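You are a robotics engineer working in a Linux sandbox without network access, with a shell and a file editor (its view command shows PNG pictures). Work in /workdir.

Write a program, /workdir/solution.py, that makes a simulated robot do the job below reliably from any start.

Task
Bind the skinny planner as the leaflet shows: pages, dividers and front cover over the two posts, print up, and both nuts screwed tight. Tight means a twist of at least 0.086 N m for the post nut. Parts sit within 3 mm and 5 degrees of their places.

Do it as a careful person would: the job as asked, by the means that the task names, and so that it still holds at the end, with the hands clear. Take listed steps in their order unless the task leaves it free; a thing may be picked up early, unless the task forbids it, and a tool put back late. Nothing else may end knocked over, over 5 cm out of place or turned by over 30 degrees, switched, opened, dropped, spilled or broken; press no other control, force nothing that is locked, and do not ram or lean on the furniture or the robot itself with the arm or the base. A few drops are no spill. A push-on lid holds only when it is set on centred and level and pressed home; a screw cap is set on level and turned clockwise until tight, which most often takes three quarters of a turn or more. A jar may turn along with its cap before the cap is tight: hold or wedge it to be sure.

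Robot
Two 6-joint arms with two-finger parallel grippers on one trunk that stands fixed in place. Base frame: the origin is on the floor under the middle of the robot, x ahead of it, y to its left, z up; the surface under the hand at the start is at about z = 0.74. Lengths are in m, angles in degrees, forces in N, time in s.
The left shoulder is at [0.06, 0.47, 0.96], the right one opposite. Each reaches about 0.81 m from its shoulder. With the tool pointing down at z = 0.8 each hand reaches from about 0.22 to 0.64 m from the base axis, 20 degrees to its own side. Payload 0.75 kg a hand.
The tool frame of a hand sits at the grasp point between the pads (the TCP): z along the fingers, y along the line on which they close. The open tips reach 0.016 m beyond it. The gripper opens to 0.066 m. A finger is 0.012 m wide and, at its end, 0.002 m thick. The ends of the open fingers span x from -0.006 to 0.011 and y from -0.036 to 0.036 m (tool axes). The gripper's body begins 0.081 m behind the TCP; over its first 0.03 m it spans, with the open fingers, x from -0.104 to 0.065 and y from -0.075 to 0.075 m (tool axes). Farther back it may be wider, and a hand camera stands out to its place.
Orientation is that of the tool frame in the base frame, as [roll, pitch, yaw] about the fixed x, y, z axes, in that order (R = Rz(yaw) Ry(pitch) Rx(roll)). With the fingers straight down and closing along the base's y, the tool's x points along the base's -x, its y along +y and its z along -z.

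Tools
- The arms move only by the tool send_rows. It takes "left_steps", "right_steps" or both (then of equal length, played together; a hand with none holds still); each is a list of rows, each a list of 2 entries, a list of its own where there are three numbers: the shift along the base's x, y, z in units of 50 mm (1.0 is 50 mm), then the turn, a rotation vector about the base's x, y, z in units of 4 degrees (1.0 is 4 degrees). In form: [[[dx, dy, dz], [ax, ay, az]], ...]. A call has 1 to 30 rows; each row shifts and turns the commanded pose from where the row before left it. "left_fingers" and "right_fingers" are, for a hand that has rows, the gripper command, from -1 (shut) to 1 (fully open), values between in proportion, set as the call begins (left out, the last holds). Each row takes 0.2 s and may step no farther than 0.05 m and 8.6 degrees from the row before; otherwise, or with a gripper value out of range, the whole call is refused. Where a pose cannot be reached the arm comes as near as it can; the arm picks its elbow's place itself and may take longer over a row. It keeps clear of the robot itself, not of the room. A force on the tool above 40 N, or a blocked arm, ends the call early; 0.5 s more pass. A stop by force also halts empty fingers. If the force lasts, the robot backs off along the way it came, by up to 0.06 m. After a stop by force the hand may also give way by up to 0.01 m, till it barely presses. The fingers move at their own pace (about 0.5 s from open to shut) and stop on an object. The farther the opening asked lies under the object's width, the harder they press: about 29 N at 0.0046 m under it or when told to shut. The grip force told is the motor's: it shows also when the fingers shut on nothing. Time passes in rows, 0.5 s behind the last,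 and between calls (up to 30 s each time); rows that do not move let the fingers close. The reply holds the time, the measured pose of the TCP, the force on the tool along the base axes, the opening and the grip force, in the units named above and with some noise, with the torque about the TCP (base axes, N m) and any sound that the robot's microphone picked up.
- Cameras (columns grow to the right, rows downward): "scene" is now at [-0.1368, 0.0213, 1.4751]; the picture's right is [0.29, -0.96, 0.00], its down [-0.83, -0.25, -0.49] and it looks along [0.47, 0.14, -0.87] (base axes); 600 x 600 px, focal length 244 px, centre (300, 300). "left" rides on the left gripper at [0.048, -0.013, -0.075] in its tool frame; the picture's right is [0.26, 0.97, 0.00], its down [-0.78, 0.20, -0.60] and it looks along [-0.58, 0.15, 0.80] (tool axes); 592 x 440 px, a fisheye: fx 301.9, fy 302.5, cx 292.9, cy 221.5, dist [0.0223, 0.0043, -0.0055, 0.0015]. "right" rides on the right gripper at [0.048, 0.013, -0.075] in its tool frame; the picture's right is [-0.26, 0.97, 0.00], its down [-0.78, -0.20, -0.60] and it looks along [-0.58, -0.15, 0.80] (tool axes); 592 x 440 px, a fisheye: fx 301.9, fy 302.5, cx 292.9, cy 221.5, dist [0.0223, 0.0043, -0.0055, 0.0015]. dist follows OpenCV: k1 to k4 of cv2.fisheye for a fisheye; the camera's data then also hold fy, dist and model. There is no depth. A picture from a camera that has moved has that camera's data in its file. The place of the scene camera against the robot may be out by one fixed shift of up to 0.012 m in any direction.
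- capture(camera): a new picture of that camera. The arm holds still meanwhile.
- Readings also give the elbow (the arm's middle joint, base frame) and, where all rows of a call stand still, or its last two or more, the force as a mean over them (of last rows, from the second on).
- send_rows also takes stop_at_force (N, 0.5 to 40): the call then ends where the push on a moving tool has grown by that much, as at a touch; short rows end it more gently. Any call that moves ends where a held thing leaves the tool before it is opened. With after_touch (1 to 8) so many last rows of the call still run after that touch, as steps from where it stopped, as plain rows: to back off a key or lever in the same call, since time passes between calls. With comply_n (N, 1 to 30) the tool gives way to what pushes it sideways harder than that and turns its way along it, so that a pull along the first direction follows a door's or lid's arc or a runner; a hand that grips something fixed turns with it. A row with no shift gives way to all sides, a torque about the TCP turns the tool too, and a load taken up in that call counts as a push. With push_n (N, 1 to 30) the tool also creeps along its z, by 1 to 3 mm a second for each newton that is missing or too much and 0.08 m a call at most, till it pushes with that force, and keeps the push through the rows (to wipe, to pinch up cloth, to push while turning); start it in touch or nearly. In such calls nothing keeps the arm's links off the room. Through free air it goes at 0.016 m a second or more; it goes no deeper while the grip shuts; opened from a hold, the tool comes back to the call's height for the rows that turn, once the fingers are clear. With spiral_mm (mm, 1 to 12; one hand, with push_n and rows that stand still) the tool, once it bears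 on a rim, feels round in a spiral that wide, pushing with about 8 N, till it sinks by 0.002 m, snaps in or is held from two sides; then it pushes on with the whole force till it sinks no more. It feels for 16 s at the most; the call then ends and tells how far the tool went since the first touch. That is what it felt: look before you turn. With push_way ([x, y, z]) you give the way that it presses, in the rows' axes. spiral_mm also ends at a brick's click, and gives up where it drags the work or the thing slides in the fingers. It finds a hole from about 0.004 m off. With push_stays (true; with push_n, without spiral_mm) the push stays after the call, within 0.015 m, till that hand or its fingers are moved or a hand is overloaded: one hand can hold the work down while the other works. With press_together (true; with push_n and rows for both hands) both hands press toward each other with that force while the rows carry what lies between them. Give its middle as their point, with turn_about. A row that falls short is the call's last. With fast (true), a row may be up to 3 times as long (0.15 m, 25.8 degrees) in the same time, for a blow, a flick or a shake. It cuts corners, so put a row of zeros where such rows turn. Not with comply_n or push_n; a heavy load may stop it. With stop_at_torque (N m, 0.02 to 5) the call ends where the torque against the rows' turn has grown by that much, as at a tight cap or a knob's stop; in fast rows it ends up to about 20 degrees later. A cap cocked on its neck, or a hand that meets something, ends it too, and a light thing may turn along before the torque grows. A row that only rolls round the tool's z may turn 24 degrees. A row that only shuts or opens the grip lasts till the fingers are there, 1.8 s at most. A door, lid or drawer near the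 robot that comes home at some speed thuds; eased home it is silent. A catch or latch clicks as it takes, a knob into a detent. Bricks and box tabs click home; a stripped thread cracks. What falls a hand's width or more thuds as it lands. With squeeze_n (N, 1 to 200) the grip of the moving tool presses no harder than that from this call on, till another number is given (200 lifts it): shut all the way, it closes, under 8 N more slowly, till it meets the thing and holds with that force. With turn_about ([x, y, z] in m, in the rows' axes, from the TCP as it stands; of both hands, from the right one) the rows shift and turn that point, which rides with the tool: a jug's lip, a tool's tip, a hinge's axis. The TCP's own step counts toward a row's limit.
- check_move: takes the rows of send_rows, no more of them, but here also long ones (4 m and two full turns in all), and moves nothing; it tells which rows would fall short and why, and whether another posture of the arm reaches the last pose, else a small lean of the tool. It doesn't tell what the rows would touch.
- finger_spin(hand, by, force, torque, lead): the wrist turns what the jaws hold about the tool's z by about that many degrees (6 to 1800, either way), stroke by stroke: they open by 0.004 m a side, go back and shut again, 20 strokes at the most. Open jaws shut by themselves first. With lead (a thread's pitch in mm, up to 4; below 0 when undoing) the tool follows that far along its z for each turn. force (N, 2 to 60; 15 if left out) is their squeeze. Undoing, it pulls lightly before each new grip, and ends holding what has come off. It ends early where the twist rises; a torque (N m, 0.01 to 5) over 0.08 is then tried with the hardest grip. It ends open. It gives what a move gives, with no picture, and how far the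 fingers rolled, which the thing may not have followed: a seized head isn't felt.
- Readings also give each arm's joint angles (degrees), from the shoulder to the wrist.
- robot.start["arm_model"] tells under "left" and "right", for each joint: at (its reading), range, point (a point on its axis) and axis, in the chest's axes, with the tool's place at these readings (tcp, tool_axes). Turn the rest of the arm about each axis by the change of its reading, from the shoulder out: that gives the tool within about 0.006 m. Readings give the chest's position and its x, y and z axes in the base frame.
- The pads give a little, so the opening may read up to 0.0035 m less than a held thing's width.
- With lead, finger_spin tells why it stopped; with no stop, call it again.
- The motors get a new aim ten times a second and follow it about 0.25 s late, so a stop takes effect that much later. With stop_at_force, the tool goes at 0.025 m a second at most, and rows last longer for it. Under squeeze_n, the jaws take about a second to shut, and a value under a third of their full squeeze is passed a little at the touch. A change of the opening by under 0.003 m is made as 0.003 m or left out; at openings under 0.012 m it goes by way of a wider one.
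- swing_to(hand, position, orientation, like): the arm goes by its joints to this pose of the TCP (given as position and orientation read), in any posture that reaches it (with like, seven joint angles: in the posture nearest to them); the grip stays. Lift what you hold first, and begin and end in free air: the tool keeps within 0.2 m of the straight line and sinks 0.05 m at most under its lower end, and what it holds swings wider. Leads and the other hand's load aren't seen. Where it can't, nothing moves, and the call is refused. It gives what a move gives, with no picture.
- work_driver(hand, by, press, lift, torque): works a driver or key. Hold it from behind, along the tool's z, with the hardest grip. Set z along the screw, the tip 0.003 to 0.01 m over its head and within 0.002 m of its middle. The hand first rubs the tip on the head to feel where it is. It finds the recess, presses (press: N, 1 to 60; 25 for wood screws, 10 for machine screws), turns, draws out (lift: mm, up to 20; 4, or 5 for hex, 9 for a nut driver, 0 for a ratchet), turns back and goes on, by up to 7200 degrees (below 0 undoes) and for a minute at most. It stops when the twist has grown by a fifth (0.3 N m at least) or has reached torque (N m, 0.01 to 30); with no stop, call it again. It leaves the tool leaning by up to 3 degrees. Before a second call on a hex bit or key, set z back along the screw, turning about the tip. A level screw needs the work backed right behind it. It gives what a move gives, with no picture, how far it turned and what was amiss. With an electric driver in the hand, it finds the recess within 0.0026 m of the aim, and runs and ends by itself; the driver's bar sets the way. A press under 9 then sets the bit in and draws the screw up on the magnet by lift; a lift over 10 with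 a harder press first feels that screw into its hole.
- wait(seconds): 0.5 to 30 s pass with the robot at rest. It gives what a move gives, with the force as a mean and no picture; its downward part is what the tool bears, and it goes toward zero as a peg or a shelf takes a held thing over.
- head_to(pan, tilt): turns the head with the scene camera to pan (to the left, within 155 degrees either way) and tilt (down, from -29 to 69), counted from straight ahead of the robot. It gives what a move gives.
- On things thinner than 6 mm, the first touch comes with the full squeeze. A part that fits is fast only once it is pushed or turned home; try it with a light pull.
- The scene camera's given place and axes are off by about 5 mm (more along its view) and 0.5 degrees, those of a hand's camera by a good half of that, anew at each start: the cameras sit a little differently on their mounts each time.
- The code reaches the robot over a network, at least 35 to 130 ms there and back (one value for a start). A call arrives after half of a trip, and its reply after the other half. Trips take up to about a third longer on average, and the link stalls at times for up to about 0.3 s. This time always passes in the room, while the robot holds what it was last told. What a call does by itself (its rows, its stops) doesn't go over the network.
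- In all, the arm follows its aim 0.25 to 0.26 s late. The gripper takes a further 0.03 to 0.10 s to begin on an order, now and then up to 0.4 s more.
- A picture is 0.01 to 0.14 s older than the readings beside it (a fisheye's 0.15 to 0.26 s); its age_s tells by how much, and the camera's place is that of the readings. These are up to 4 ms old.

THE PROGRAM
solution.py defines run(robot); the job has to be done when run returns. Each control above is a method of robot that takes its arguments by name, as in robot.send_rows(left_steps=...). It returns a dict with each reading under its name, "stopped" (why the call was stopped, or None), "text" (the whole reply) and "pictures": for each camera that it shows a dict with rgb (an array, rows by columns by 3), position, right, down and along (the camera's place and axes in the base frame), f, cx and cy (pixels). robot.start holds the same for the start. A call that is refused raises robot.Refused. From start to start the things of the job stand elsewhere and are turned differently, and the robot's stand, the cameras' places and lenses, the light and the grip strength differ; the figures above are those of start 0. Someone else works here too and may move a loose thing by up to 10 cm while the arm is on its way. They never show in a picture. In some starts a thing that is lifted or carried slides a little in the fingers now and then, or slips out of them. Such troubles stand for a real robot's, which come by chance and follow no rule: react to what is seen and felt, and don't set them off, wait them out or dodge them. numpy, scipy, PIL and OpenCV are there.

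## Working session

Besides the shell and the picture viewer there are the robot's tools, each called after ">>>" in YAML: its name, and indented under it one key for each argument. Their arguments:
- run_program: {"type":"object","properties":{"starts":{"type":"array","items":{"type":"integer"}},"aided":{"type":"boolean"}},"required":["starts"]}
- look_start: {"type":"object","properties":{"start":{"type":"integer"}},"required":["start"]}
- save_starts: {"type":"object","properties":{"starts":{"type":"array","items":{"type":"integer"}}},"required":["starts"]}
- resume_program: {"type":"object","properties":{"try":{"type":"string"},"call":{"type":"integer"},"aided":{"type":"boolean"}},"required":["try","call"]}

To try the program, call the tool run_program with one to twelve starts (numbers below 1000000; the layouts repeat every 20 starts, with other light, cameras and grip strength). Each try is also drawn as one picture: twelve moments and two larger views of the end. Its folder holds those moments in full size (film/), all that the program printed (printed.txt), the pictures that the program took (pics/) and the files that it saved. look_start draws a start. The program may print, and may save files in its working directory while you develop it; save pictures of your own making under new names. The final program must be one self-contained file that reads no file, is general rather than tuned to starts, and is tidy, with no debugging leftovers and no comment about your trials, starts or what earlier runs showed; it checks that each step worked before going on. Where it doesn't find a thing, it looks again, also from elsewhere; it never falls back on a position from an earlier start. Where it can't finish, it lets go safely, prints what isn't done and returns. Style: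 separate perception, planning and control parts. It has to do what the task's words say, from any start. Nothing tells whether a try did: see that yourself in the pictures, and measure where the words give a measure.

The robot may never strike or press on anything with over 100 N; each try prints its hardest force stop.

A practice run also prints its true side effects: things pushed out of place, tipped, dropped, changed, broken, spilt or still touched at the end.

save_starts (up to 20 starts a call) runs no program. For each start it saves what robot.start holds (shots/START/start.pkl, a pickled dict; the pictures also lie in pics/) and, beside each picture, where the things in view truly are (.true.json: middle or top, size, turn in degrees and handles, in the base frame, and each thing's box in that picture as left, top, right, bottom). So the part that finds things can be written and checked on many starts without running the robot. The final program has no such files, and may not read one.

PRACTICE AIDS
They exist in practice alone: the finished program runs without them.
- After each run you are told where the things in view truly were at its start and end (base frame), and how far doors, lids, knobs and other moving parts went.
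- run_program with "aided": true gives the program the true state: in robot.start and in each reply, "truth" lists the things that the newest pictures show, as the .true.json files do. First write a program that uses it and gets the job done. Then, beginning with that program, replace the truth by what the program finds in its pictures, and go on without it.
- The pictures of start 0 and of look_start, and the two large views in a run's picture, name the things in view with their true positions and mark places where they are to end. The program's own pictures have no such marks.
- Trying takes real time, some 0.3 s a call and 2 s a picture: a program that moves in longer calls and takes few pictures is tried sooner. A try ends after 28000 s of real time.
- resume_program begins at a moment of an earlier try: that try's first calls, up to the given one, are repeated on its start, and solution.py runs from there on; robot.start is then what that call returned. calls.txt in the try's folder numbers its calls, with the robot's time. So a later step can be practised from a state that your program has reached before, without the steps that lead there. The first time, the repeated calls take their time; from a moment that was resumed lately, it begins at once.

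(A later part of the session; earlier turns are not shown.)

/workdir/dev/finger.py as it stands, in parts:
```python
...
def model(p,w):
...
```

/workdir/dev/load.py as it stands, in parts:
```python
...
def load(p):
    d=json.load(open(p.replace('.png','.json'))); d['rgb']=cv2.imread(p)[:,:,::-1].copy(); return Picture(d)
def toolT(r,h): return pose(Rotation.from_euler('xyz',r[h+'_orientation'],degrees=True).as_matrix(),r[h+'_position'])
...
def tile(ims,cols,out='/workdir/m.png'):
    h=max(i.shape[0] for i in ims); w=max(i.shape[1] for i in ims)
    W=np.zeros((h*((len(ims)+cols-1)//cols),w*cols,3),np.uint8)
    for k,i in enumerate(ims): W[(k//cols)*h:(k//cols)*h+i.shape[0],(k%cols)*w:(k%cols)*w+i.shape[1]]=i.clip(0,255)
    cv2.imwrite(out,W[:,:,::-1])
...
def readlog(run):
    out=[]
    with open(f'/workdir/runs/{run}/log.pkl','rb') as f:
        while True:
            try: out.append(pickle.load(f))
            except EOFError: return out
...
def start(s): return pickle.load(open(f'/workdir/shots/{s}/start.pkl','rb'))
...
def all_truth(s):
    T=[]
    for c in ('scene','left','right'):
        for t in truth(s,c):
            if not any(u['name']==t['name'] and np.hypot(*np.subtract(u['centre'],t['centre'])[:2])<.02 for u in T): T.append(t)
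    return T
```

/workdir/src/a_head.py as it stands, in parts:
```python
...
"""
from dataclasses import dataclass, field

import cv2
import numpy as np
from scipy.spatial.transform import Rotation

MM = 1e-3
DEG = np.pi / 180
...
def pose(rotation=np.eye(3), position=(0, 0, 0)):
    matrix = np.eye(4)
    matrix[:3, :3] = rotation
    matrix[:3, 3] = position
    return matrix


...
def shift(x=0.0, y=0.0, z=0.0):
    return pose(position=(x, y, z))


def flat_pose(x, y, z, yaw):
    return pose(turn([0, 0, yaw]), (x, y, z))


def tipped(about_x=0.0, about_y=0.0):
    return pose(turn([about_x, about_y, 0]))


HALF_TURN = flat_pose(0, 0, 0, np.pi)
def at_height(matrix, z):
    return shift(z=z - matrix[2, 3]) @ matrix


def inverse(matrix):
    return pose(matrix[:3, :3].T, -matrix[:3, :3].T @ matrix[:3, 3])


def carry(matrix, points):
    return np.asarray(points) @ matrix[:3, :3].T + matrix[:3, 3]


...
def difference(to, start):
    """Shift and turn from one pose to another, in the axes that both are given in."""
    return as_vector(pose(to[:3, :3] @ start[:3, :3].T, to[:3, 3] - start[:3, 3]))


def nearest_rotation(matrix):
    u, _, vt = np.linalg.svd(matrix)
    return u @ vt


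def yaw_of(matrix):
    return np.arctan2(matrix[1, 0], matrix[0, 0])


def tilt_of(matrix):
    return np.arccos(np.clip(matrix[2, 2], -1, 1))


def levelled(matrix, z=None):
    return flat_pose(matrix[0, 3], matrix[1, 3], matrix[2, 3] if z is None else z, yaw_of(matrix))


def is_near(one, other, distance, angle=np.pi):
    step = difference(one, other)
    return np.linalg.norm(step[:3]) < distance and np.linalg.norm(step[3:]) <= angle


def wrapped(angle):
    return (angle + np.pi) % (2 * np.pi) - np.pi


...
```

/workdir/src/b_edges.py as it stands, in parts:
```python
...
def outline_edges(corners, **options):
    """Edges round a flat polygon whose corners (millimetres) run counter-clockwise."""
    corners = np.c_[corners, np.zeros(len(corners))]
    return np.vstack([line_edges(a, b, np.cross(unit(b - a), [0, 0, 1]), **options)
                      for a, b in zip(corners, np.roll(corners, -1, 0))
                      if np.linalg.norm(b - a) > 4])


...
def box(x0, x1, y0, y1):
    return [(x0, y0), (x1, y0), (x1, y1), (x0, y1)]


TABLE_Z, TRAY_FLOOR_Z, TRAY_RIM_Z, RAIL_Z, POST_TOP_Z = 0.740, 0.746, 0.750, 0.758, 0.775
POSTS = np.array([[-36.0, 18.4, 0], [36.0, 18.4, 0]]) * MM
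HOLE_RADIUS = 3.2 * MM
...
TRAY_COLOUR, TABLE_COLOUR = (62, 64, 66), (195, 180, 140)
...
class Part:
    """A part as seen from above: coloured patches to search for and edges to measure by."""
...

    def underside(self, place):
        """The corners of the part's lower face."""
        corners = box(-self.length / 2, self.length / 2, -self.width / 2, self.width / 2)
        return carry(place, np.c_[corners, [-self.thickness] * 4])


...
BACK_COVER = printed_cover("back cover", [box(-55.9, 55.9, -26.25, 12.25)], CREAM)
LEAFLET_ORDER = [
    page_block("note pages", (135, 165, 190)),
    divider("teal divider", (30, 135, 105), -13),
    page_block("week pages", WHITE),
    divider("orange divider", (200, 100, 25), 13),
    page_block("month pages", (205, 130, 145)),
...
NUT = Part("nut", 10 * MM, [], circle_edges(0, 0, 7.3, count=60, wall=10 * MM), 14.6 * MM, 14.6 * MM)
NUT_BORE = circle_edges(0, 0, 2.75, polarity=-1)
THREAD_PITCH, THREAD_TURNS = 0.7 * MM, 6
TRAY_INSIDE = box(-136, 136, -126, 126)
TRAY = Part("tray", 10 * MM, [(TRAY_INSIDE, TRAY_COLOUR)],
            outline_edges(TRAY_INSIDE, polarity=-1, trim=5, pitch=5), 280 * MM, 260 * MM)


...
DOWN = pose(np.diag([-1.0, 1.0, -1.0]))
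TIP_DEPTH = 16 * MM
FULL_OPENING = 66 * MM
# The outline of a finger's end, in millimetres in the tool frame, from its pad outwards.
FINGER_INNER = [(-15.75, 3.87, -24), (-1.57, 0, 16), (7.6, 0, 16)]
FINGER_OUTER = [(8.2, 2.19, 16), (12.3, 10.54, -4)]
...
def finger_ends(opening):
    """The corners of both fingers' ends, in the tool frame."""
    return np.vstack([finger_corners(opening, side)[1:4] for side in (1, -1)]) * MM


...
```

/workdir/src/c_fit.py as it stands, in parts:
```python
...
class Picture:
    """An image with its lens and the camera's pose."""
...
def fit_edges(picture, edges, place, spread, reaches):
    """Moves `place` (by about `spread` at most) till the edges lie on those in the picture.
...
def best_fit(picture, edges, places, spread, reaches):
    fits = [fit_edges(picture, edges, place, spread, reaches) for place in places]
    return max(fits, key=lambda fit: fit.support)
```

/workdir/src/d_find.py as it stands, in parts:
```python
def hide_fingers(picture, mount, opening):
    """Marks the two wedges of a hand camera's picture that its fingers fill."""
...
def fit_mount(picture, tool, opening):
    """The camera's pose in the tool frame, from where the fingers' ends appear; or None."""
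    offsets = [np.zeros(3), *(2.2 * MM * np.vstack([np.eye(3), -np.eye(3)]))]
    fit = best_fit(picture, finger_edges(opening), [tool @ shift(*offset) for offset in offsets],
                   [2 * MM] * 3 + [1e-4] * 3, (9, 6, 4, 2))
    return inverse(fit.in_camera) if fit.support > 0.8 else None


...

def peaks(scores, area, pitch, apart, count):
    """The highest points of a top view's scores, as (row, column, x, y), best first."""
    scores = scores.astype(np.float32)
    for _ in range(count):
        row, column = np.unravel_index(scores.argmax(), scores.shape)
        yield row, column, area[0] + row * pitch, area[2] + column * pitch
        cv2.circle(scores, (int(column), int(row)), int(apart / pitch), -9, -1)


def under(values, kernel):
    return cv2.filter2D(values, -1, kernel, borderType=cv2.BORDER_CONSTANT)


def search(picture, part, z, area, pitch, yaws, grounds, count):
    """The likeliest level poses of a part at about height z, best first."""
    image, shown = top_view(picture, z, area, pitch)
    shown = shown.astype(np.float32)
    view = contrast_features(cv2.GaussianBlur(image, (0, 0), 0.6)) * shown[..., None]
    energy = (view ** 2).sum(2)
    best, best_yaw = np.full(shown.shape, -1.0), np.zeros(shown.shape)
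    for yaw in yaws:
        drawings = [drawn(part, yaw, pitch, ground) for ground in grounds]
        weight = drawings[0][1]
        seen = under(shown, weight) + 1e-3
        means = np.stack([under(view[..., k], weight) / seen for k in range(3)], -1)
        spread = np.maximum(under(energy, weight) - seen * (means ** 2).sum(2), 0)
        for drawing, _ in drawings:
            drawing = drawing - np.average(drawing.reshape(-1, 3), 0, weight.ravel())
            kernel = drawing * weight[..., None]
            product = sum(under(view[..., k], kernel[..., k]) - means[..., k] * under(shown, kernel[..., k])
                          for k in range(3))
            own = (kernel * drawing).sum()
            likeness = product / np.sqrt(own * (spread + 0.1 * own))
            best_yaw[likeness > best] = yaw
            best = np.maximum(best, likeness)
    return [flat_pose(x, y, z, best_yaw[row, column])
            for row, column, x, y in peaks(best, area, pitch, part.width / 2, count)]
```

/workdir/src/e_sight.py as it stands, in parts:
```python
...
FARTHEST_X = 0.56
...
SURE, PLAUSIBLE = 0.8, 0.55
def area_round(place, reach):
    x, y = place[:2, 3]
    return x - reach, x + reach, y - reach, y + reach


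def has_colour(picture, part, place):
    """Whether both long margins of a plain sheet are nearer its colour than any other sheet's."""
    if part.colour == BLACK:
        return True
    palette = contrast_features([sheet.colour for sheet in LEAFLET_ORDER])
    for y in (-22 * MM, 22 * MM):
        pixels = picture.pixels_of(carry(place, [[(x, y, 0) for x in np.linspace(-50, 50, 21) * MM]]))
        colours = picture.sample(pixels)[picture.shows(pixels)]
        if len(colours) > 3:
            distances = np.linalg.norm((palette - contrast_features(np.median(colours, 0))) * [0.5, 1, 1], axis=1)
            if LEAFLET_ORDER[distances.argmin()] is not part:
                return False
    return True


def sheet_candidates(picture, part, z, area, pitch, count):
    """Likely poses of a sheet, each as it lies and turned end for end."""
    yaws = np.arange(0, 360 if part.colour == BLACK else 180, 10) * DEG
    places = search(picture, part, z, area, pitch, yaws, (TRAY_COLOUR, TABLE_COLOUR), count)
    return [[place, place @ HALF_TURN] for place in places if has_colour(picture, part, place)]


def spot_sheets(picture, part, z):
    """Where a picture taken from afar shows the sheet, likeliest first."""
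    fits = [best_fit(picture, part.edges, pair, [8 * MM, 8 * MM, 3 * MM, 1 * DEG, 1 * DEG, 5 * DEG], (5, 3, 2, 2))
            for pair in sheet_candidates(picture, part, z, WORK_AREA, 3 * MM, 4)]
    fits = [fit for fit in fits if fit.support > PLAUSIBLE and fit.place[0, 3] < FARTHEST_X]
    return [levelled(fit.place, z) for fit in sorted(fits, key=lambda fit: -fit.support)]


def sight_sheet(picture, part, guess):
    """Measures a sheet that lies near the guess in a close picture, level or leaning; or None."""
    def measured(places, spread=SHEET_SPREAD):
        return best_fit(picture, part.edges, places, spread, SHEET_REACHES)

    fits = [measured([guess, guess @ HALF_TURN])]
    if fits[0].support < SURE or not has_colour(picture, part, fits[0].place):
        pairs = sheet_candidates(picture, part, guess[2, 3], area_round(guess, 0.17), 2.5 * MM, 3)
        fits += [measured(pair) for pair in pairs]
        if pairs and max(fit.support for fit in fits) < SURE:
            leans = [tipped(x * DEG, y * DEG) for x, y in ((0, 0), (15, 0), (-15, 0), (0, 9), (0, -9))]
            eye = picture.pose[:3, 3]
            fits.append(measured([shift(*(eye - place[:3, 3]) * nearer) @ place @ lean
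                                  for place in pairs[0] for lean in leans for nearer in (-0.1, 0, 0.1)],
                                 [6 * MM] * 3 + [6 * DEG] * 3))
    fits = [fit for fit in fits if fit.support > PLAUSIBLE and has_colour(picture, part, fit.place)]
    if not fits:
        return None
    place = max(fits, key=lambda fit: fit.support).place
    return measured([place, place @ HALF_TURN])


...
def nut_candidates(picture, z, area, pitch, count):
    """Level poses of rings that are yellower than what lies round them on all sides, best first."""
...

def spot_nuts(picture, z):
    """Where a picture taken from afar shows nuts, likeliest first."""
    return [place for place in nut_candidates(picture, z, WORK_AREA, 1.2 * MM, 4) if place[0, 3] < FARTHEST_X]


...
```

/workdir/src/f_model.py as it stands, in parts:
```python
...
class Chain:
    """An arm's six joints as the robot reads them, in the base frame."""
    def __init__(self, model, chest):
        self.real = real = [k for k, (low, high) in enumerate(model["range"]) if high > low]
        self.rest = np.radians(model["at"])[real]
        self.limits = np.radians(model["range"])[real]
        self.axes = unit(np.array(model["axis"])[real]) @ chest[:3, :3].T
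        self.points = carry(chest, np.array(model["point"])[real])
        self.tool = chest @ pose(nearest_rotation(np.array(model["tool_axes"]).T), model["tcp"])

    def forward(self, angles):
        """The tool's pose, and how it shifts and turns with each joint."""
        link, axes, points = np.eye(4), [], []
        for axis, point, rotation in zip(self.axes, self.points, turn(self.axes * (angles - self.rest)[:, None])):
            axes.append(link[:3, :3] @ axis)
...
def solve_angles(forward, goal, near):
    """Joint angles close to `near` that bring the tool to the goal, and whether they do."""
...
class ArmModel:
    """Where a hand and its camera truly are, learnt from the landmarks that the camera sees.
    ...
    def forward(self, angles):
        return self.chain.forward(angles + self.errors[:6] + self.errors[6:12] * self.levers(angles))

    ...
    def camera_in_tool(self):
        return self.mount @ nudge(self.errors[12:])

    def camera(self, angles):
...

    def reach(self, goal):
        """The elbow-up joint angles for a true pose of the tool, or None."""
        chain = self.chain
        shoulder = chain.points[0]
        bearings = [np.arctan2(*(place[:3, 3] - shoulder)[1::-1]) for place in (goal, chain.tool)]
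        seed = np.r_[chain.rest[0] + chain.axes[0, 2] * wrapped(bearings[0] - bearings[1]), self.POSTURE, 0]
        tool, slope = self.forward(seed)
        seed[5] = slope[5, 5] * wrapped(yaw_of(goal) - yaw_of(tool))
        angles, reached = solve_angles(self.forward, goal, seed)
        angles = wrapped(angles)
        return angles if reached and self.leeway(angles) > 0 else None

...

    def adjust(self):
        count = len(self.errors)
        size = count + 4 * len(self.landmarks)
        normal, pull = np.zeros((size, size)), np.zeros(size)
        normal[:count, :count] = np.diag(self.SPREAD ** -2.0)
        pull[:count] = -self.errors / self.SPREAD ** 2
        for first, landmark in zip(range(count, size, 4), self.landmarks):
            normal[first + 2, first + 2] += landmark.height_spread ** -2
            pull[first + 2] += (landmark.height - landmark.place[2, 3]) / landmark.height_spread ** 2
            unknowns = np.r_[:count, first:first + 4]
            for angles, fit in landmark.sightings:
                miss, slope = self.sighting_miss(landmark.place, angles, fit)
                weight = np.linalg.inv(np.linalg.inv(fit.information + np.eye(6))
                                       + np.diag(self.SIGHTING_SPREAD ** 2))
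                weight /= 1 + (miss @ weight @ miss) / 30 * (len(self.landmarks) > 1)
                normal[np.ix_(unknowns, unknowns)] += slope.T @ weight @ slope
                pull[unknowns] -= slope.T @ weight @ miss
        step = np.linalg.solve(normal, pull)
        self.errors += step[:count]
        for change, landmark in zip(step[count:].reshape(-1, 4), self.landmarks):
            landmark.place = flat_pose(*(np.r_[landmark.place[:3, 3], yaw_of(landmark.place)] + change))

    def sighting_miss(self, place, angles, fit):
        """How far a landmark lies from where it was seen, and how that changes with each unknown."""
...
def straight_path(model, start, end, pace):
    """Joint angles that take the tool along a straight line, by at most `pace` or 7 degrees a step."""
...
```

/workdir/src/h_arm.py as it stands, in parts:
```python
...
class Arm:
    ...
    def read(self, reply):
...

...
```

```bash
cd /workdir && cat > dev/t_tray.py <<'EOF'
exec(open('/workdir/dev/load.py').read())
import time
ims=[]
for s in map(int,sys.argv[1:]):
    d=start(s); T=all_truth(s); o='%2d'%s
    TR=[flat_pose(*t['centre'][:2],.75,(t['yaw']+90)*DEG) for t in T if 'cover tray' in t['name']]
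    for cam in ('scene','left','right'):
        pic=Picture(d['pictures'][cam])
        if cam!='scene': hide_fingers(pic,inverse(toolT(d,cam))@pic.pose,.066)
        o+=' | '+cam
        for part in LEAFLET_ORDER[1::2]:
          for p in spot_sheets(pic,part,.761)[:1]:
            fs=[fit_edges(pic, TRAY.edges, at_height(p @ shift(-.015,y * MM),TRAY_RIM_Z),[5 * MM, 5 * MM, 3 * MM, 1 * DEG, 1 * DEG, 3 * DEG], (8, 5, 3, 2)) for y in (-86,0,86)]
            fs.sort(key=lambda f:-f.support); f=fs[0]; t=TR[0]
            o+=' %3.0f/%1.0f s%.2f(%.2f)'%(np.linalg.norm((t-f.place)[:2,3])*1e3,abs(wrapped(yaw_of(t)-yaw_of(f.place)))/DEG,f.support,fs[1].support)
    print(o)
EOF
python dev/t_tray.py 0 1 2 3 6 10 14 17 19
```

```text
 0 | scene  25/0 s0.46(0.10)   7/0 s0.73(0.23)   7/0 s0.73(0.25) | left | right  10/0 s0.99(0.30)  10/0 s0.99(0.17)  10/0 s0.99(0.30)
 1 | scene   9/0 s0.96(0.35)   9/0 s0.97(0.45)   9/0 s0.97(0.43) | left  25/2 s0.72(0.32) | right  13/2 s0.99(0.23)  13/2 s0.99(0.17)  13/2 s0.99(0.22)
 2 | scene  21/0 s0.47(0.13)   3/0 s0.75(0.36)   3/0 s0.75(0.28) | left  14/1 s0.80(0.15)  14/1 s0.80(0.20)  14/1 s0.80(0.15) | right  20/3 s1.00(0.40)  20/3 s1.00(0.09)  19/3 s1.00(0.40)
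 3 | scene   9/0 s0.97(0.39)   9/0 s0.97(0.39) | left  13/0 s0.75(0.13)  12/0 s0.75(0.19)  12/0 s0.75(0.17) | right  22/0 s0.79(0.36)  22/0 s0.81(0.16)  22/0 s0.79(0.36)
 6 | scene   7/1 s0.72(0.37)   7/1 s0.72(0.47)   7/1 s0.72(0.33) | left  22/1 s0.76(0.47)  22/1 s0.76(0.46) | right  12/2 s0.99(0.41)  12/2 s1.00(0.33)  12/2 s1.00(0.41)
10 | scene   9/1 s0.75(0.24)   8/1 s0.99(0.36)   8/1 s0.99(0.41) | left  11/3 s0.72(0.15)  12/3 s0.72(0.18)  12/3 s0.72(0.15) | right  19/1 s0.74(0.16)  20/1 s0.75(0.23)  19/1 s0.74(0.23)
14 | scene  18/0 s0.73(0.28)  18/0 s0.73(0.18)  18/0 s0.73(0.28) | left  15/5 s0.64(0.20)  10/5 s0.51(0.20)  14/5 s0.63(0.20) | right  21/0 s0.82(0.31)  21/0 s0.82(0.13)  21/0 s0.82(0.31)
17 | scene  13/0 s0.93(0.43)  13/0 s0.93(0.35)  13/0 s0.93(0.42) | left  31/2 s0.38(0.10)   9/1 s0.82(0.29) | right  10/1 s0.99(0.34)  10/1 s0.99(0.21)  10/1 s0.99(0.34)
19 | scene  15/0 s0.94(0.34)  15/0 s0.94(0.39)  15/0 s0.94(0.37) | left  16/2 s0.75(0.15)  17/2 s0.75(0.14)  16/2 s0.75(0.12) | right   4/1 s0.99(0.35)   4/1 s0.99(0.35)   4/1 s0.99(0.35)
```

```bash
cd /workdir
python - <<'EOF'
exec(open('/workdir/dev/load.py').read())
ims=[]
for s in (2,17):
    d=start(s)
    for cam in ('left','right'):
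        pic=Picture(d['pictures'][cam]); hide_fingers(pic,inverse(toolT(d,cam))@pic.pose,.066)
        im=pic.image.copy(); im[pic.free==0]=im[pic.free==0]*.6+[80,0,0]; ims.append(im); print(d[cam+'_position'])
tile(ims,2)
EOF
```

```text
[0.325, 0.1392, 1.0289]
[0.3257, -0.1359, 1.0332]
[0.3274, 0.1347, 1.0136]
[0.3532, -0.2227, 1.0502]
```

View /workdir/m.png

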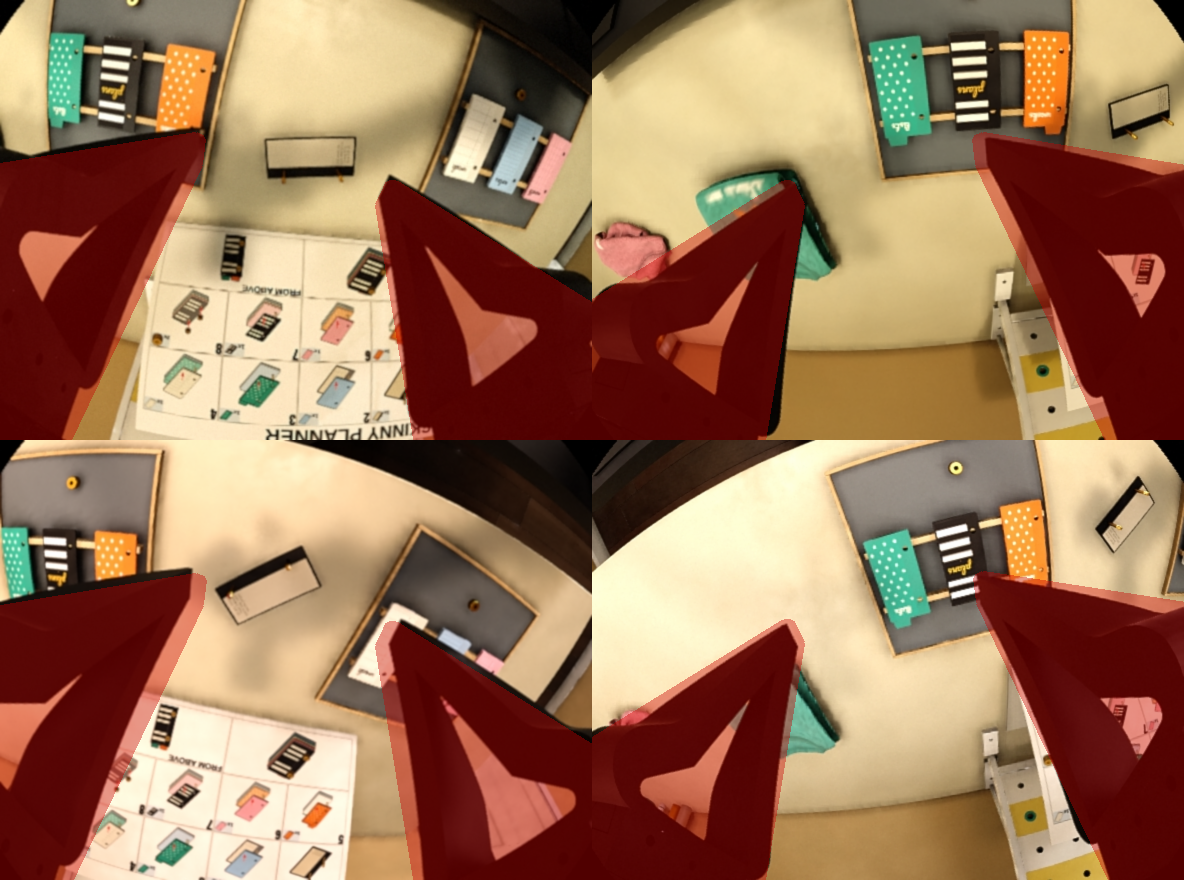

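```bash
cd /workdir && df -h . | tail -1; du -sh runs; head -c 1500 runs/016_start0/printed.txt; echo; python - <<'EOF'
exec(open('/workdir/dev/load.py').read())
import collections
seen=collections.Counter()
for run in sorted(os.listdir('runs')):
    if not os.path.exists(f'runs/{run}/log.pkl'): continue
    for name,k,r in readlog(run):
        if isinstance(r,dict):
            for l in r['text'].split('\n'):
                if not l.startswith(('left','right','chest','head','time','truth')): 
                    import re; seen[name,re.sub(r'[-\d.]+','#',l)[:230],str(r['stopped'])[:30] and re.sub(r'[-\d.]+','#',str(r['stopped']))[:60]]+=1
for k,v in seen.most_common(30): print(v,k)
EOF
```

```text
/dev/vda        252G  2.0G   80G   3% /
485M	runs
left yaw  45 y -0.07:  [the arm would meet the] [the arm would meet the] [the arm would meet the] [the arm would meet the] [ok]
left yaw  45 y 0.00:  [the arm would meet the] [the arm would meet the] [the arm would meet the] [the arm would meet the] [ok]
left yaw  45 y 0.07:  [the arm would meet the] [the arm would meet the] [the arm would meet the] [the arm would meet the] [ok]
left yaw  45 y 0.14:  [the arm would meet the] [the arm would meet the] [the arm would meet the] [the arm would meet the] [ok]
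left yaw 225 y -0.07:  [the arm would meet the] [the arm would meet the] [the arm would meet the] [the arm would meet the] [ok]
left yaw 225 y 0.00:  [the arm would meet the] [the arm would meet the] [the arm would meet the] [the arm would meet the] [ok]
left yaw 225 y 0.07:  [the arm would meet the] [the arm would meet the] [the arm would meet the] [the arm would meet the] [ok]
left yaw 225 y 0.14:  [the arm would meet the] [the arm would meet the] [the arm would meet the] [the arm would meet the] [ok]
left yaw   0 y -0.07:  [the arm would meet the] [the arm would meet the] [ok] [ok] [ok]
left yaw   0 y 0.00:  [the arm would meet the] [the arm would meet the] [ok] [ok] [ok]
left yaw   0 y 0.07:  [the arm would meet the] [the arm would meet the] [ok] [ok] [ok]
left yaw   0 y 0.14:  [the arm would meet the] [the arm would meet the] [ok] [ok] [ok]
left yaw  90 y -0.07:  [the arm would meet the] [the arm would meet the] [the arm would meet the] [the arm would meet the] [ok]
left Traceback (most recent call last):
  File "<stdin>", line 6, in <module>
ValueError: too many values to unpack (expected 3)
```

```bash
cd /workdir && python - <<'EOF'
exec(open('/workdir/dev/load.py').read())
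import collections,re
seen=collections.Counter()
for run in sorted(os.listdir('runs')):
    if not os.path.exists(f'runs/{run}/log.pkl'): continue
    for e in readlog(run):
        name,r=e[0],e[-1]
        if isinstance(r,dict) and 'text' in r:
            for l in r['text'].split('\n'):
                if not l.startswith(('left','right','chest','head','time','truth')): 
                    seen[str(name)[:12],re.sub(r'[-\d.]+','#',l)[:200],re.sub(r'[-\d.]+','#',str(r['stopped']))[:60]]+=1
for k,v in seen.most_common(24): print(v,k)
EOF
cat dev/x9.py; tail -n +14 runs/016_start0/printed.txt | cut -c1-200 | sed 's/the arm would meet the/X/g' | head -40
```

```text
206 ('capture', 'taken', 'None')
17 ('send_rows', 'stopped in row # (left hand): the torque grew by the amount asked; the commanded pose is now the measured one', 'stopped in row # (left hand): the torque grew by the amount ')
import re
def run(robot):
    A={h:Arm(robot,h) for h in ('left','right')}; out=open('out.txt','w')
    for h,xs,ys,yaws,z in [('left',(.17,.19,.21,.23,.25),(-.07,0,.07,.14),(45,225,0,90),.76),('right',(.17,.19,.21,.23,.25),(-.07,0,.07),(45,225,0,90),.76),('left',(.19,.21,.23,.25),(.34,.42,.5,.57),(0,90,180,270),.765)]:
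        arm=A[h]; other=A['left' if h=='right' else 'right']
        other.move(flat_pose(.28,.42*(1 if h=='right' else -1),.97,0)@DOWN,pace=.04)
        for yaw in yaws:
            for y in ys:
                o='%s yaw %3d y %.2f: '%(h,yaw,y)
                for x in xs:
                    q=arm.model.reach(flat_pose(x,y,z,yaw*DEG)@DOWN)
                    if q is None: o+=' [none]'; continue
                    qa=arm.model.reach(flat_pose(x,y,.82,yaw*DEG)@DOWN)
                    if qa is None: qa=q
                    r=robot.check_move(**{h+'_steps':arm.rows([(arm.aim+qa)/2,qa,q])})
                    out.write('%s %s %s %s %s\n'%(h,yaw,x,y,r))
                    o+=' [ok]' if 'every row' in r['text'] else ' [%s]'%' '.join(re.findall(r'row \d: ([^;]*);',r['text'])[-1:])[:22]
                print(o)
left yaw  90 y 0.00:  [X] [X] [X] [X] [ok]
left yaw  90 y 0.07:  [X] [X] [X] [X] [ok]
left yaw  90 y 0.14:  [X] [X] [X] [X] [ok]
right yaw  45 y -0.07:  [X] [X] [X] [X] [ok]
right yaw  45 y 0.00:  [X] [X] [X] [X] [ok]
right yaw  45 y 0.07:  [X] [X] [X] [X] [ok]
right yaw 225 y -0.07:  [X] [X] [X] [X] [ok]
right yaw 225 y 0.00:  [X] [X] [X] [X] [ok]
right yaw 225 y 0.07:  [X] [X] [X] [X] [ok]
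right yaw   0 y -0.07:  [X] [X] [ok] [ok] [ok]
right yaw   0 y 0.00:  [X] [X] [ok] [ok] [ok]
right yaw   0 y 0.07:  [X] [X] [ok] [ok] [ok]
right yaw  90 y -0.07:  [X] [X] [X] [X] [ok]
right yaw  90 y 0.00:  [X] [X] [X] [X] [ok]
right yaw  90 y 0.07:  [X] [X] [X] [X] [ok]
left yaw   0 y 0.34:  [X] [ok] [ok] [ok]
left yaw   0 y 0.42:  [X] [X] [ok] [ok]
left yaw   0 y 0.50:  [X] [X] [X] [ok]
left yaw   0 y 0.57:  [X] [ok] [ok] [ok]
left yaw  90 y 0.34:  [X] [X] [X] [ok]
left yaw  90 y 0.42:  [X] [X] [X] [ok]
left yaw  90 y 0.50:  [X] [X] [X] [ok]
left yaw  90 y 0.57:  [X] [X] [X] [ok]
left yaw 180 y 0.34:  [X] [ok] [ok] [ok]
left yaw 180 y 0.42:  [X] [X] [X] [X]
left yaw 180 y 0.50:  [X] [X] [X] [X]
left yaw 180 y 0.57:  [X] [X] [X] [ok]
left yaw 270 y 0.34:  [X] [X] [X] [ok]
left yaw 270 y 0.42:  [X] [X] [X] [ok]
left yaw 270 y 0.50:  [X] [X] [X] [ok]
left yaw 270 y 0.57:  [X] [X] [X] [ok]
```

```bash
cd /workdir && python - <<'EOF'
import re
def sub(f,a,b):
    s=open(f).read(); assert s.count(a)==1,(f,a,s.count(a)); open(f,'w').write(s.replace(a,b))
sub('src/b_edges.py','''TRAY_INSIDE = box(-136, 136, -126, 126)
TRAY = Part("tray", 10 * MM, [(TRAY_INSIDE, TRAY_COLOUR)],
            outline_edges(TRAY_INSIDE, polarity=-1, trim=5, pitch=5), 280 * MM, 260 * MM)
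''','''
# A tray's frame is turned like the sheets in its slots. Its floor, rims and rails are boxes,
# given by their middle, length and width in millimetres and by the height of their top.
TRAY_EDGES = outline_edges(box(-136, 136, -126, 126), polarity=-1, trim=5, pitch=5)
TRAY_SLOTS = [shift(15 * MM, y * MM) for y in (-86, 0, 86)]
TRAY_BOXES = ([(0, 0, 280, 260, TRAY_FLOOR_Z)]
              + [(x, 0, 4, 260, TRAY_RIM_Z) for x in (-138, 138)]
              + [(0, y, 280, 4, TRAY_RIM_Z) for y in (-128, 128)]
              + [(x, 0, 9, 234, RAIL_Z) for x in (-25, 55)])
''')
sub('src/b_edges.py','''    def underside(self, place):''','''    @cached_property
    def footprint(self):
        """A grid of points over the sheet and its tab."""
        outlines = [np.float32(patch) for patch, _ in self.patches]
        grid = [(x, y) for x in np.arange(-58.5, 70, 3) for y in np.linspace(-28, 28, 19)]
        inside = [p for p in grid if any(cv2.pointPolygonTest(o, p, False) >= 0 for o in outlines)]
        return np.c_[inside, np.zeros(len(inside))] * MM

    def underside(self, place):''')
sub('src/b_edges.py','''FULL_OPENING = 66 * MM
''','''FULL_OPENING = 66 * MM
HAND_BODY = np.c_[box(-104, 65, -75, 75), [-81] * 4] * MM
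''')
sub('src/a_head.py','from dataclasses import dataclass, field\n','from dataclasses import dataclass, field\nfrom functools import cached_property\nfrom itertools import product\n')
sub('src/a_head.py','from scipy.spatial','from scipy.optimize import linprog\nfrom scipy.spatial')
sub('src/a_head.py','''def wrapped(angle):''','''def apart(one, other):
    """The distance between two poses as seen from above."""
    return np.linalg.norm((one - other)[:2, 3])


def wrapped(angle):''')
sub('src/d_find.py','def peaks(scores, area, pitch, apart, count):','def peaks(scores, area, pitch, spacing, count):')
sub('src/d_find.py','int(apart / pitch)','int(spacing / pitch)')
sub('src/d_find.py','''            product = sum(under(view[..., k], kernel[..., k]) - means[..., k] * under(shown, kernel[..., k])
                          for k in range(3))''','''            overlap = sum(under(view[..., k], kernel[..., k]) - means[..., k] * under(shown, kernel[..., k])
                          for k in range(3))''')
sub('src/d_find.py','likeness = product /','likeness = overlap /')
sub('src/d_find.py','def search(picture, part, z, area, pitch, yaws, grounds, count):','def search(picture, part, z, area, pitch, yaws, count):')
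sub('src/d_find.py','for ground in grounds]','for ground in (TRAY_COLOUR, TABLE_COLOUR)]')
sub('src/e_sight.py','yaws, (TRAY_COLOUR, TABLE_COLOUR), count)','yaws, count)')
s=open('src/e_sight.py').read()
a=s.index('def spot_sheets'); b=s.index('def sight_sheet')
s=s[:a]+'''def spot_sheets(picture, part, z, area):
    """Where a picture taken from afar shows the sheet, likeliest first."""
    spread = [8 * MM, 8 * MM, 5 * MM, 1 * DEG, 1 * DEG, 5 * DEG]
    fits = [best_fit(picture, part.edges, pair, spread, (5, 3, 2, 2))
            for pair in sheet_candidates(picture, part, z, area, 3 * MM, 4)]
    places = []
    for fit in sorted(fits, key=lambda fit: -fit.support):
        place = levelled(seen_at_height(picture, fit.place, z))
        if fit.support > PLAUSIBLE and place[0, 3] < FARTHEST_X and all(apart(place, p) > 20 * MM for p in places):
            places.append(place)
    return places


'''+s[b:]
s=s.replace('''def has_colour(''','''def seen_at_height(picture, place, z):
    """The pose slid along its line of sight to the height z."""
    sight = (place - picture.pose)[:3, 3]
    return shift(*sight * (z - place[2, 3]) / sight[2]) @ place


def has_colour(''')
a=s.index('def spot_nuts')
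s=s[:a]+'''def spot_nuts(picture, z, area):
    """Where a picture taken from afar shows nuts, likeliest first."""
    return [place for place in nut_candidates(picture, z, area, 1.2 * MM, 6) if place[0, 3] < FARTHEST_X]


def sight_nuts(picture, guess, reach):
    """Measures the upright nuts within `reach` of the guess in a close picture, nearest first."""
    edges, z = np.vstack([NUT.edges, NUT_BORE]), guess[2, 3]
    fits = [best_fit(picture, edges, [seen_at_height(picture, place, z + rise * MM) for rise in (0, -7, 7)],
                     [3 * MM] * 3 + [1e-3, 1e-3, 1e-4], (6, 4, 3, 2, 2))
            for place in nut_candidates(picture, z, area_round(guess, reach + 15 * MM), 0.6 * MM, 5)]
    places = [flat_pose(*fit.place[:3, 3], yaw_of(guess)) for fit in fits if fit.support > PLAUSIBLE]
    return sorted(places, key=lambda place: apart(place, guess))


def spot_tray(picture, sheets):
    """The tray in whose slots some of these sheets lie; or None."""
    places = [at_height(sheet @ inverse(slot), TRAY_RIM_Z) for sheet in sheets for slot in TRAY_SLOTS]
    fit = best_fit(picture, TRAY_EDGES, places, [5 * MM, 5 * MM, 1 * MM, 0.3 * DEG, 0.3 * DEG, 3 * DEG], (8, 5, 3, 2))
    return levelled(fit.place, TRAY_RIM_Z) if fit.support > PLAUSIBLE else None
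'''
open('src/e_sight.py','w').write(s)
sub('src/f_model.py','''        self.tool = chest @ pose(nearest_rotation(np.array(model["tool_axes"]).T), model["tcp"])
''','''        self.tool = chest @ pose(nearest_rotation(np.array(model["tool_axes"]).T), model["tcp"])
        shoulder, elbow, wrist = self.points[[1, 2, 4]]
        self.shoulder = shift(*shoulder)
        self.span = np.linalg.norm(elbow - shoulder) + np.linalg.norm(wrist - elbow)
        self.wrist = carry(inverse(self.tool), wrist)
''')
sub('src/f_model.py','''        shoulder = chain.points[0]
        bearings = [np.arctan2(*(place[:3, 3] - shoulder)[1::-1]) for place in (goal, chain.tool)]
''','''        if np.linalg.norm(carry(goal, chain.wrist) - chain.shoulder[:3, 3]) > chain.span:
            return None
        bearings = [np.arctan2(*(place - chain.shoulder)[1::-1, 3]) for place in (goal, chain.tool)]
''')
sub('src/f_model.py','''    def adjust(self):''','''    def worst_miss(self, landmark):
        misses = [self.sighting_miss(landmark.place, *sighting)[0] for sighting in landmark.sightings]
        return np.linalg.norm(np.array(misses)[:, :3], axis=1).max()

    def adjust(self):''')
EOF
cat > src/g_plan.py <<'EOF'
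# ======================================================================================
# Planning: what lies where, and the ways to move it
# ======================================================================================

class Bench:
    """What is known to be on the table. The planner goes by the place of its top sheet."""

    def __init__(self):
        self.places = {part: [] for part in [BACK_COVER, *LEAFLET_ORDER, NUT]}
        self.trays = []
        self.bound = [BACK_COVER]

    @property
    def top(self):
        return self.bound[-1]

    @property
    def planner(self):
        return self.places[self.top][0]

    @property
    def stack_z(self):
        return TABLE_Z + sum(part.thickness for part in self.bound)

    def usual_height(self, part):
        if part is self.top:
            return self.stack_z
        return (TRAY_FLOOR_Z if part is NUT else RAIL_Z) + part.thickness

    def bind(self, part, place):
        self.places[self.top] = []
        self.bound.append(part)
        self.places[part] = [levelled(place, self.stack_z)]

    def posts(self):
        return [at_height(top @ shift(*post), POST_TOP_Z) for top in self.places[self.top] for post in POSTS]

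    def is_on_sheet(self, place):
        return any((np.abs(carry(inverse(sheet), place[:3, 3])[:2]) < [72 * MM, 32 * MM]).all()
                   for part, sheets in self.places.items() if part is not NUT for sheet in sheets)

    def solids(self):
        """Everything on the table as boxes: the pose of the top face, its length and its width."""
        for tray, (x, y, length, width, z) in product(self.trays, TRAY_BOXES):
            yield at_height(tray @ shift(x * MM, y * MM), z), length * MM, width * MM
        for part, places in self.places.items():
            for place in places:
                yield place, part.length, part.width
        for post in self.posts():
            yield post, 2 * HOLE_RADIUS, 2 * HOLE_RADIUS

    def ground(self, points, margin=0.0):
        """The height of the highest thing within `margin` of each point."""
        heights = np.full(len(points), TABLE_Z)
        for face, length, width in self.solids():
            tops = face[2, 3] - (points[:, :2] - face[:2, 3]) @ face[:2, 2] / face[2, 2]
            local = (np.c_[points[:, :2], tops] - face[:3, 3]) @ face[:3, :2]
            inside = (np.abs(local) < np.array([length, width]) / 2 + margin).all(1)
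            heights[inside] = np.maximum(heights, tops)[inside]
        return heights

    def headroom(self, tool, part):
        """How far the fingertips stay above the ground while they close on a part or leave it."""
        openings = np.linspace(part.width, opening_for(part), 3)
        tips = carry(tool, np.vstack([finger_ends(opening) for opening in openings]))
        return (tips[:, 2] - self.ground(tips, 3 * MM)).min()

    def resting_pose(self, part, place):
        """How the part would lie if it were put down there; None where it wouldn't lie still and clear."""
        place = levelled(place)
        points = NUT.underside(place) if part is NUT else carry(place, part.footprint)
        for others, clearance in ((self.places[NUT], 25 * MM), (self.places[self.top], 80 * MM)):
            if any(np.linalg.norm(points[:, :2] - other[:2, 3], axis=1).min() < clearance for other in others):
                return None
        heights = self.ground(points)
        if part is NUT:
            is_flat = self.ground(points, 8 * MM).max() - heights.min() < 1 * MM
            return at_height(place, heights.max() + NUT.thickness) if is_flat else None
        terms = np.c_[np.ones(len(points)), part.footprint[:, :2]]
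        planes = np.array([linprog([1, x * MM, y * MM], -terms, -heights, bounds=(None, None)).x
                           for x, y in ((8, 0), (-8, 8), (-8, -8))])
        z, slope_x, slope_y = planes.mean(0)
        if np.ptp(terms @ planes.T, axis=1).max() > 1.5 * MM or np.hypot(slope_x, slope_y) > 0.22:
            return None
        return at_height(place, z) @ tipped(slope_y, -slope_x) @ shift(z=part.thickness)

    def relay_spots(self, part):
        """Places at the trays' near corners where a part can wait for its next grip."""
        if part is NUT:
            spots = [shift(x * MM, y * MM) for x, y in product((-80, -110), (-185, -100, -70, 70, 100, 185))]
        else:
            along = [shift(-72 * MM, y * MM) for y in (-86, -74, 74, 86)]
            across = [flat_pose(-90 * MM, y * MM, 0, np.pi / 2) for y in (-114, -100, 100, 114)]
            spots = [spot @ end for spot, end in product(TRAY_SLOTS + along + across, (np.eye(4), HALF_TURN))]
        spots = [self.resting_pose(part, tray @ spot) for tray, spot in product(self.trays, spots)]
        return [spot for spot in spots if spot is not None]


TRAVEL_Z = 0.812
NEAREST_FINGER_X = 0.212
LEANS = np.arange(-30, 31, 7.5) * DEG
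RELAY_COST = 2.5


def lifted(tool):
    """The pose above, at which the hand and its load pass over everything."""
    return at_height(tool, max(tool[2, 3], TRAVEL_Z + 40 * MM * np.sin(tilt_of(tool @ DOWN))))


def opening_for(part):
    return min(part.width + 20 * MM, FULL_OPENING)


def full_depth(part):
    """How far the fingertips should reach below a part's top."""
    return (8 if part in (NUT, LEAFLET_ORDER[-1]) else 10) * MM


def grip_at(part, hold, depth):
    """The tool's pose in the part's frame."""
    middle = part.thickness / 2
    return shift(z=-middle) @ hold @ shift(z=TIP_DEPTH + middle - depth) @ DOWN


def free_depth(bench, part, place, hold):
    """The depth of grip that the ground round the part leaves room for."""
    headroom = bench.headroom(place @ grip_at(part, hold, full_depth(part)), part)
    return full_depth(part) + min(0, headroom - 0.5 * MM)


def holds(part, leans):
    """The ways to hold a part, each with its cost: upright and by the middle is best."""
    slides, ends = ([0], [np.eye(4)]) if part is NUT else ((0, -20, 20), (np.eye(4), HALF_TURN))
    return [(abs(lean) / (10 * DEG) + abs(slide) / 10, shift(slide * MM) @ end @ tipped(0, lean))
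            for lean, slide, end in product(leans, slides, ends)]


def stances(part, place):
    """The poses that a part at this place may be taken to have: a nut is round."""
    if part is not NUT:
        return [place]
    return [flat_pose(*place[:3, 3], yaw) for yaw in np.arange(0, 360, 30) * DEG]


def strain(model, tool):
    """How awkward a low pose of the tool and the pose above it are; infinite if they won't do."""
    too_near = carry(tool, finger_ends(FULL_OPENING))[:, 0].min() < NEAREST_FINGER_X
    leans_out = carry(tool, HAND_BODY)[:, 0].max() > tool[0, 3] + 135 * MM
    low = None if too_near or leans_out else model.reach(tool)
    high = None if low is None else model.reach(lifted(tool))
    if high is None or abs(high[5] - low[5]) > np.pi:
        return np.inf
    leeway = min(model.leeway(low), model.leeway(high)) / DEG
    return max(0, 10 / leeway - 1) + 0.1 * abs(low[5]) if leeway > 2 else np.inf


@dataclass
class Leg:
    """One arm's way of taking a part from one place to another."""
    cost: float
    arm: object
    hold: np.ndarray
    start: np.ndarray
    end: np.ndarray
    is_last: bool = False


def plan_legs(bench, arm, part, place, ends, leans, enough):
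    """The cheapest few ways for an arm to take the part from its place to one of the ends."""
    legs = []
    for cost, hold in sorted(holds(part, leans), key=lambda option: option[0]):
        if len(legs) >= enough and cost > legs[enough - 1].cost:
            break
        grip = grip_at(part, hold, full_depth(part))
        starts = [(strain(arm.model, start @ grip), start) for start in stances(part, place)]
        starts = [(effort, start) for effort, start in starts if effort < np.inf]
        if not starts:
            continue
        end_effort, end = min(((strain(arm.model, end @ grip), end) for end in ends), key=lambda pair: pair[0])
        for effort, start in starts if end_effort < np.inf else []:
            depth = free_depth(bench, part, start, hold)
            if depth > 1 * MM:
                shallowness = (full_depth(part) - depth) / (2 * MM)
                legs.append(Leg(cost + effort + end_effort + shallowness, arm, hold, start, end))
        legs.sort(key=lambda leg: leg.cost)
    return legs[:enough]


def plan_route(bench, builder, arms, part, place, goal):
    """Yields first legs of the part's way to its goal, best first: straight there or by a relay."""
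    def last_legs(start, enough):
        return plan_legs(bench, builder, part, start, [goal], [0] if part is NUT else LEANS, enough)

    legs = last_legs(place, 4)
    for leg in legs:
        leg.is_last = True
    yield from (leg for leg in legs if leg.cost < RELAY_COST)
    legs = [leg for leg in legs if leg.cost >= RELAY_COST]
    for spot in bench.relay_spots(part):
        for onward, arm in product(last_legs(spot, 1), arms):
            for leg in plan_legs(bench, arm, part, place, stances(part, spot), LEANS, 3 if part is NUT else 1):
                leg.cost += RELAY_COST + onward.cost
                legs.append(leg)
    yield from sorted(legs, key=lambda leg: leg.cost)


def nut_goal(model, post):
    """The nut's pose on top of a post, turned so that the wrist has a whole stroke before it."""
    for yaw in (0, np.pi):
        place = flat_pose(*post[:2, 3], POST_TOP_Z + NUT.thickness, yaw)
        angles = model.reach(place @ DOWN)
        if angles is not None:
            return place @ flat_pose(0, 0, 0, 133 * DEG - angles[5])
    return place
EOF
cat > src/h_arm.py <<'EOF'
# ======================================================================================
# Control: one arm
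# ======================================================================================

class Setback(Exception):
    """A step didn't work out as planned."""


class Arm:
    """Moves one hand to true poses and takes pictures with its camera.

    A joint trails its aim by its friction, so each aim leads the wanted angle by that much.
    """
    FRICTION = np.array([0.3, 0.8, 0.55, 0.3, 0.35, 0.45]) * DEG
    RUN_UP = np.array([1.5, 1.5, 1.5, 1.5, -1.5, 1.5]) * DEG
    STIFFNESS = np.array([200.0, 200, 200, 40, 40, 40])
    SHOULDER, WRIST = np.eye(6)[[1, 5]]

    def __init__(self, robot, hand):
        self.robot, self.hand = robot, hand
        start = robot.start
        chest = pose(nearest_rotation(np.array(start["chest axes"]).T), start["chest position"])
        self.chain = Chain(start["arm_model"][hand], chest)
        self.read(start)
        self.aim = solve_angles(self.chain.forward, pose(DOWN[:3, :3], start[hand + "_position"]), self.angles)[0]
        self.grip(FULL_OPENING)
        self.bias = self.aim - self.angles
        self.told_mount = inverse(self.chain.forward(self.angles)[0]) @ self.capture().pose
        self.model = ArmModel(self.chain, self.told_mount)
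        self.mounts = []

    @property
    def tool(self):
        return self.model.tool(self.angles)

    def read(self, reply):
        reading = pose(Rotation.from_euler("xyz", reply[self.hand + "_orientation"], degrees=True).as_matrix(),
                       reply[self.hand + "_position"])
        joints = np.radians(reply[self.hand + "_joint angles"])[self.chain.real]
        self.angles = solve_angles(self.chain.forward, reading, joints)[0]
        self.opening = reply[self.hand + "_grip_width"]
        self.reply = reply

    def holds(self, part):
        return abs(self.opening - part.width + 1 * MM) < 3 * MM

    def capture(self):
        return Picture(self.robot.capture(camera=self.hand)["pictures"][self.hand])

    def look(self, learn_mount=False):
        """A picture taken at rest, with the camera's true pose and the fingers masked."""
        for _ in range(4):
            picture = self.capture()
            reading = picture.pose @ inverse(self.told_mount)
            at_rest = is_near(reading, self.chain.forward(self.angles)[0], 0.35 * MM)
            self.angles = solve_angles(self.chain.forward, reading, self.angles)[0]
            if at_rest:
                break
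        mount = fit_mount(picture, reading, self.opening) if learn_mount else None
        if mount is not None:
            self.mounts.append(mount[:3, 3])
            self.model.mount = pose(self.told_mount[:3, :3], np.median(self.mounts, 0))
        picture.pose = self.model.camera(self.angles)
        hide_fingers(picture, self.model.camera_in_tool(), self.opening)
        return picture

    def rows(self, aims):
        poses = [self.chain.forward(aim)[0] for aim in [self.aim, *aims]]
        steps = [difference(to, start) for start, to in zip(poses, poses[1:])]
        rows = [[(step[:3] / (50 * MM)).tolist(), (step[3:] / (4 * DEG)).tolist()] for step in steps]
        return {self.hand + "_steps": rows}

    def send(self, aims, **options):
        """Plays the joint aims, one to a row; tells whether they ran to their end."""
        for first in range(0, len(aims), 30):
            batch = aims[first:first + 30]
            self.read(self.robot.send_rows(**self.rows(batch), **options))
            self.aim = batch[-1]
            if self.reply["stopped"] or "commanded pose is now" in self.reply["text"]:
                self.aim, self.bias = self.angles.copy(), np.zeros(6)
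                return False
        return True

    def follow(self, path, rest=0, trust=1.0):
        """Takes the joints along a path. `trust` is how far the aim is then corrected by the readings."""
        lead = np.clip(self.aim - self.bias - self.angles, -self.FRICTION, self.FRICTION)
        aims = []
        for start, to in zip([self.angles, *path], path):
            lead = np.clip(lead + 4 * (to - start), -self.FRICTION, self.FRICTION)
            aims.append(to + lead + self.bias)
        if not self.send(aims + aims[-1:] * rest):
            raise Setback(f"the {self.hand} arm fell short ({self.reply['stopped'] or 'out of reach'})")
        self.bias = self.bias + trust * (path[-1] - self.angles)

    def angles_for(self, goal):
        angles = self.model.reach(goal)
        if angles is None:
            raise Setback(f"the {self.hand} arm can't reach {np.round(goal[:3, 3], 3)}")
        return angles

    def move(self, *goals, pace=30 * MM, rest=0, trust=1.0):
        """Goes in straight lines through the goals, by at most `pace` a row."""
        path = [self.angles]
        for goal in goals:
            path += straight_path(self.model, path[-1], self.angles_for(goal), pace)
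        self.follow(path[1:], rest, trust)

    def accepts(self, *goals):
        """Whether the robot would let the hand go through the goals."""
        path = [self.angles]
        for goal in goals:
            line = straight_path(self.model, path[-1], self.angles_for(goal), 50 * MM)
            path += line[::-(len(line) // (30 // len(goals)) + 1)][::-1]
        reply = self.robot.check_move(**self.rows([angles + self.bias for angles in path[1:]]))
        return "every row is in reach" in reply["text"]

    def rise(self, rest=0):
        """Goes straight up to the height for travelling."""
        if lifted(self.tool)[2, 3] > self.tool[2, 3] + 8 * MM:
            above = solve_angles(self.model.forward, lifted(self.tool), self.angles)[0]
            self.follow(straight_path(self.model, self.angles, above, 10 * MM), rest)

    def travel(self, tool):
        """Goes to the pose above the given one and comes to rest there."""
        self.rise()
        self.move(lifted(tool), rest=3)

    def run_up(self, angles, trust):
        """Comes to the angles from above with all joints moving, which lands them most alike."""
        shares = (1, 1, 0.5, 0.25, 0.12, 0.05, 0)
        self.follow([angles - share * self.RUN_UP for share in shares], 3, trust)

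    def settle(self, angles, is_there):
        for trust in [0.6] + [0.4] * 11:
            self.run_up(angles, trust)
            if is_there():
                return

    def set_on(self, goal, points):
        """Brings points of the load (in the tool frame) to where the goal has them, and 5 mm deeper.

        The last stretch is made by the shoulder alone, so that no other joint can slip.
        """
        angles = self.angles_for(goal)
        upward = self.SHOULDER / self.model.forward(angles)[1][2, 1]

        def height():
            return (self.tool - goal)[2, 3]

        def is_there():
            arrival = self.model.tool(self.angles - height() * upward)
            misses = np.linalg.norm((carry(arrival, points) - carry(goal, points))[:, :2], axis=1)
            return misses.max() < 0.5 * MM and height() > 0.7 * MM

        self.move(shift(z=20 * MM) @ goal)
        self.run_up(angles + 7 * MM * upward, 1.0)
        self.settle(angles + 3 * MM * upward, is_there)
        way = (height() + 5 * MM) * upward
        self.follow([self.angles - share * way for share in np.linspace(0.2, 1, 5)], 2, 0.0)

    def pressing(self, force):
        """What to add to the aim so that the soft joints press the tool down with a force."""
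        return -force * self.chain.forward(self.angles)[1][2] / self.STIFFNESS

    def fingers(self, opening):
        return {self.hand + "_fingers": float(np.clip(2 * opening / FULL_OPENING - 1, -1, 1))}

    def grip(self, opening, **options):
        self.send([self.aim] * 3, **self.fingers(opening), **options)
EOF
```

```text
(no output)
```

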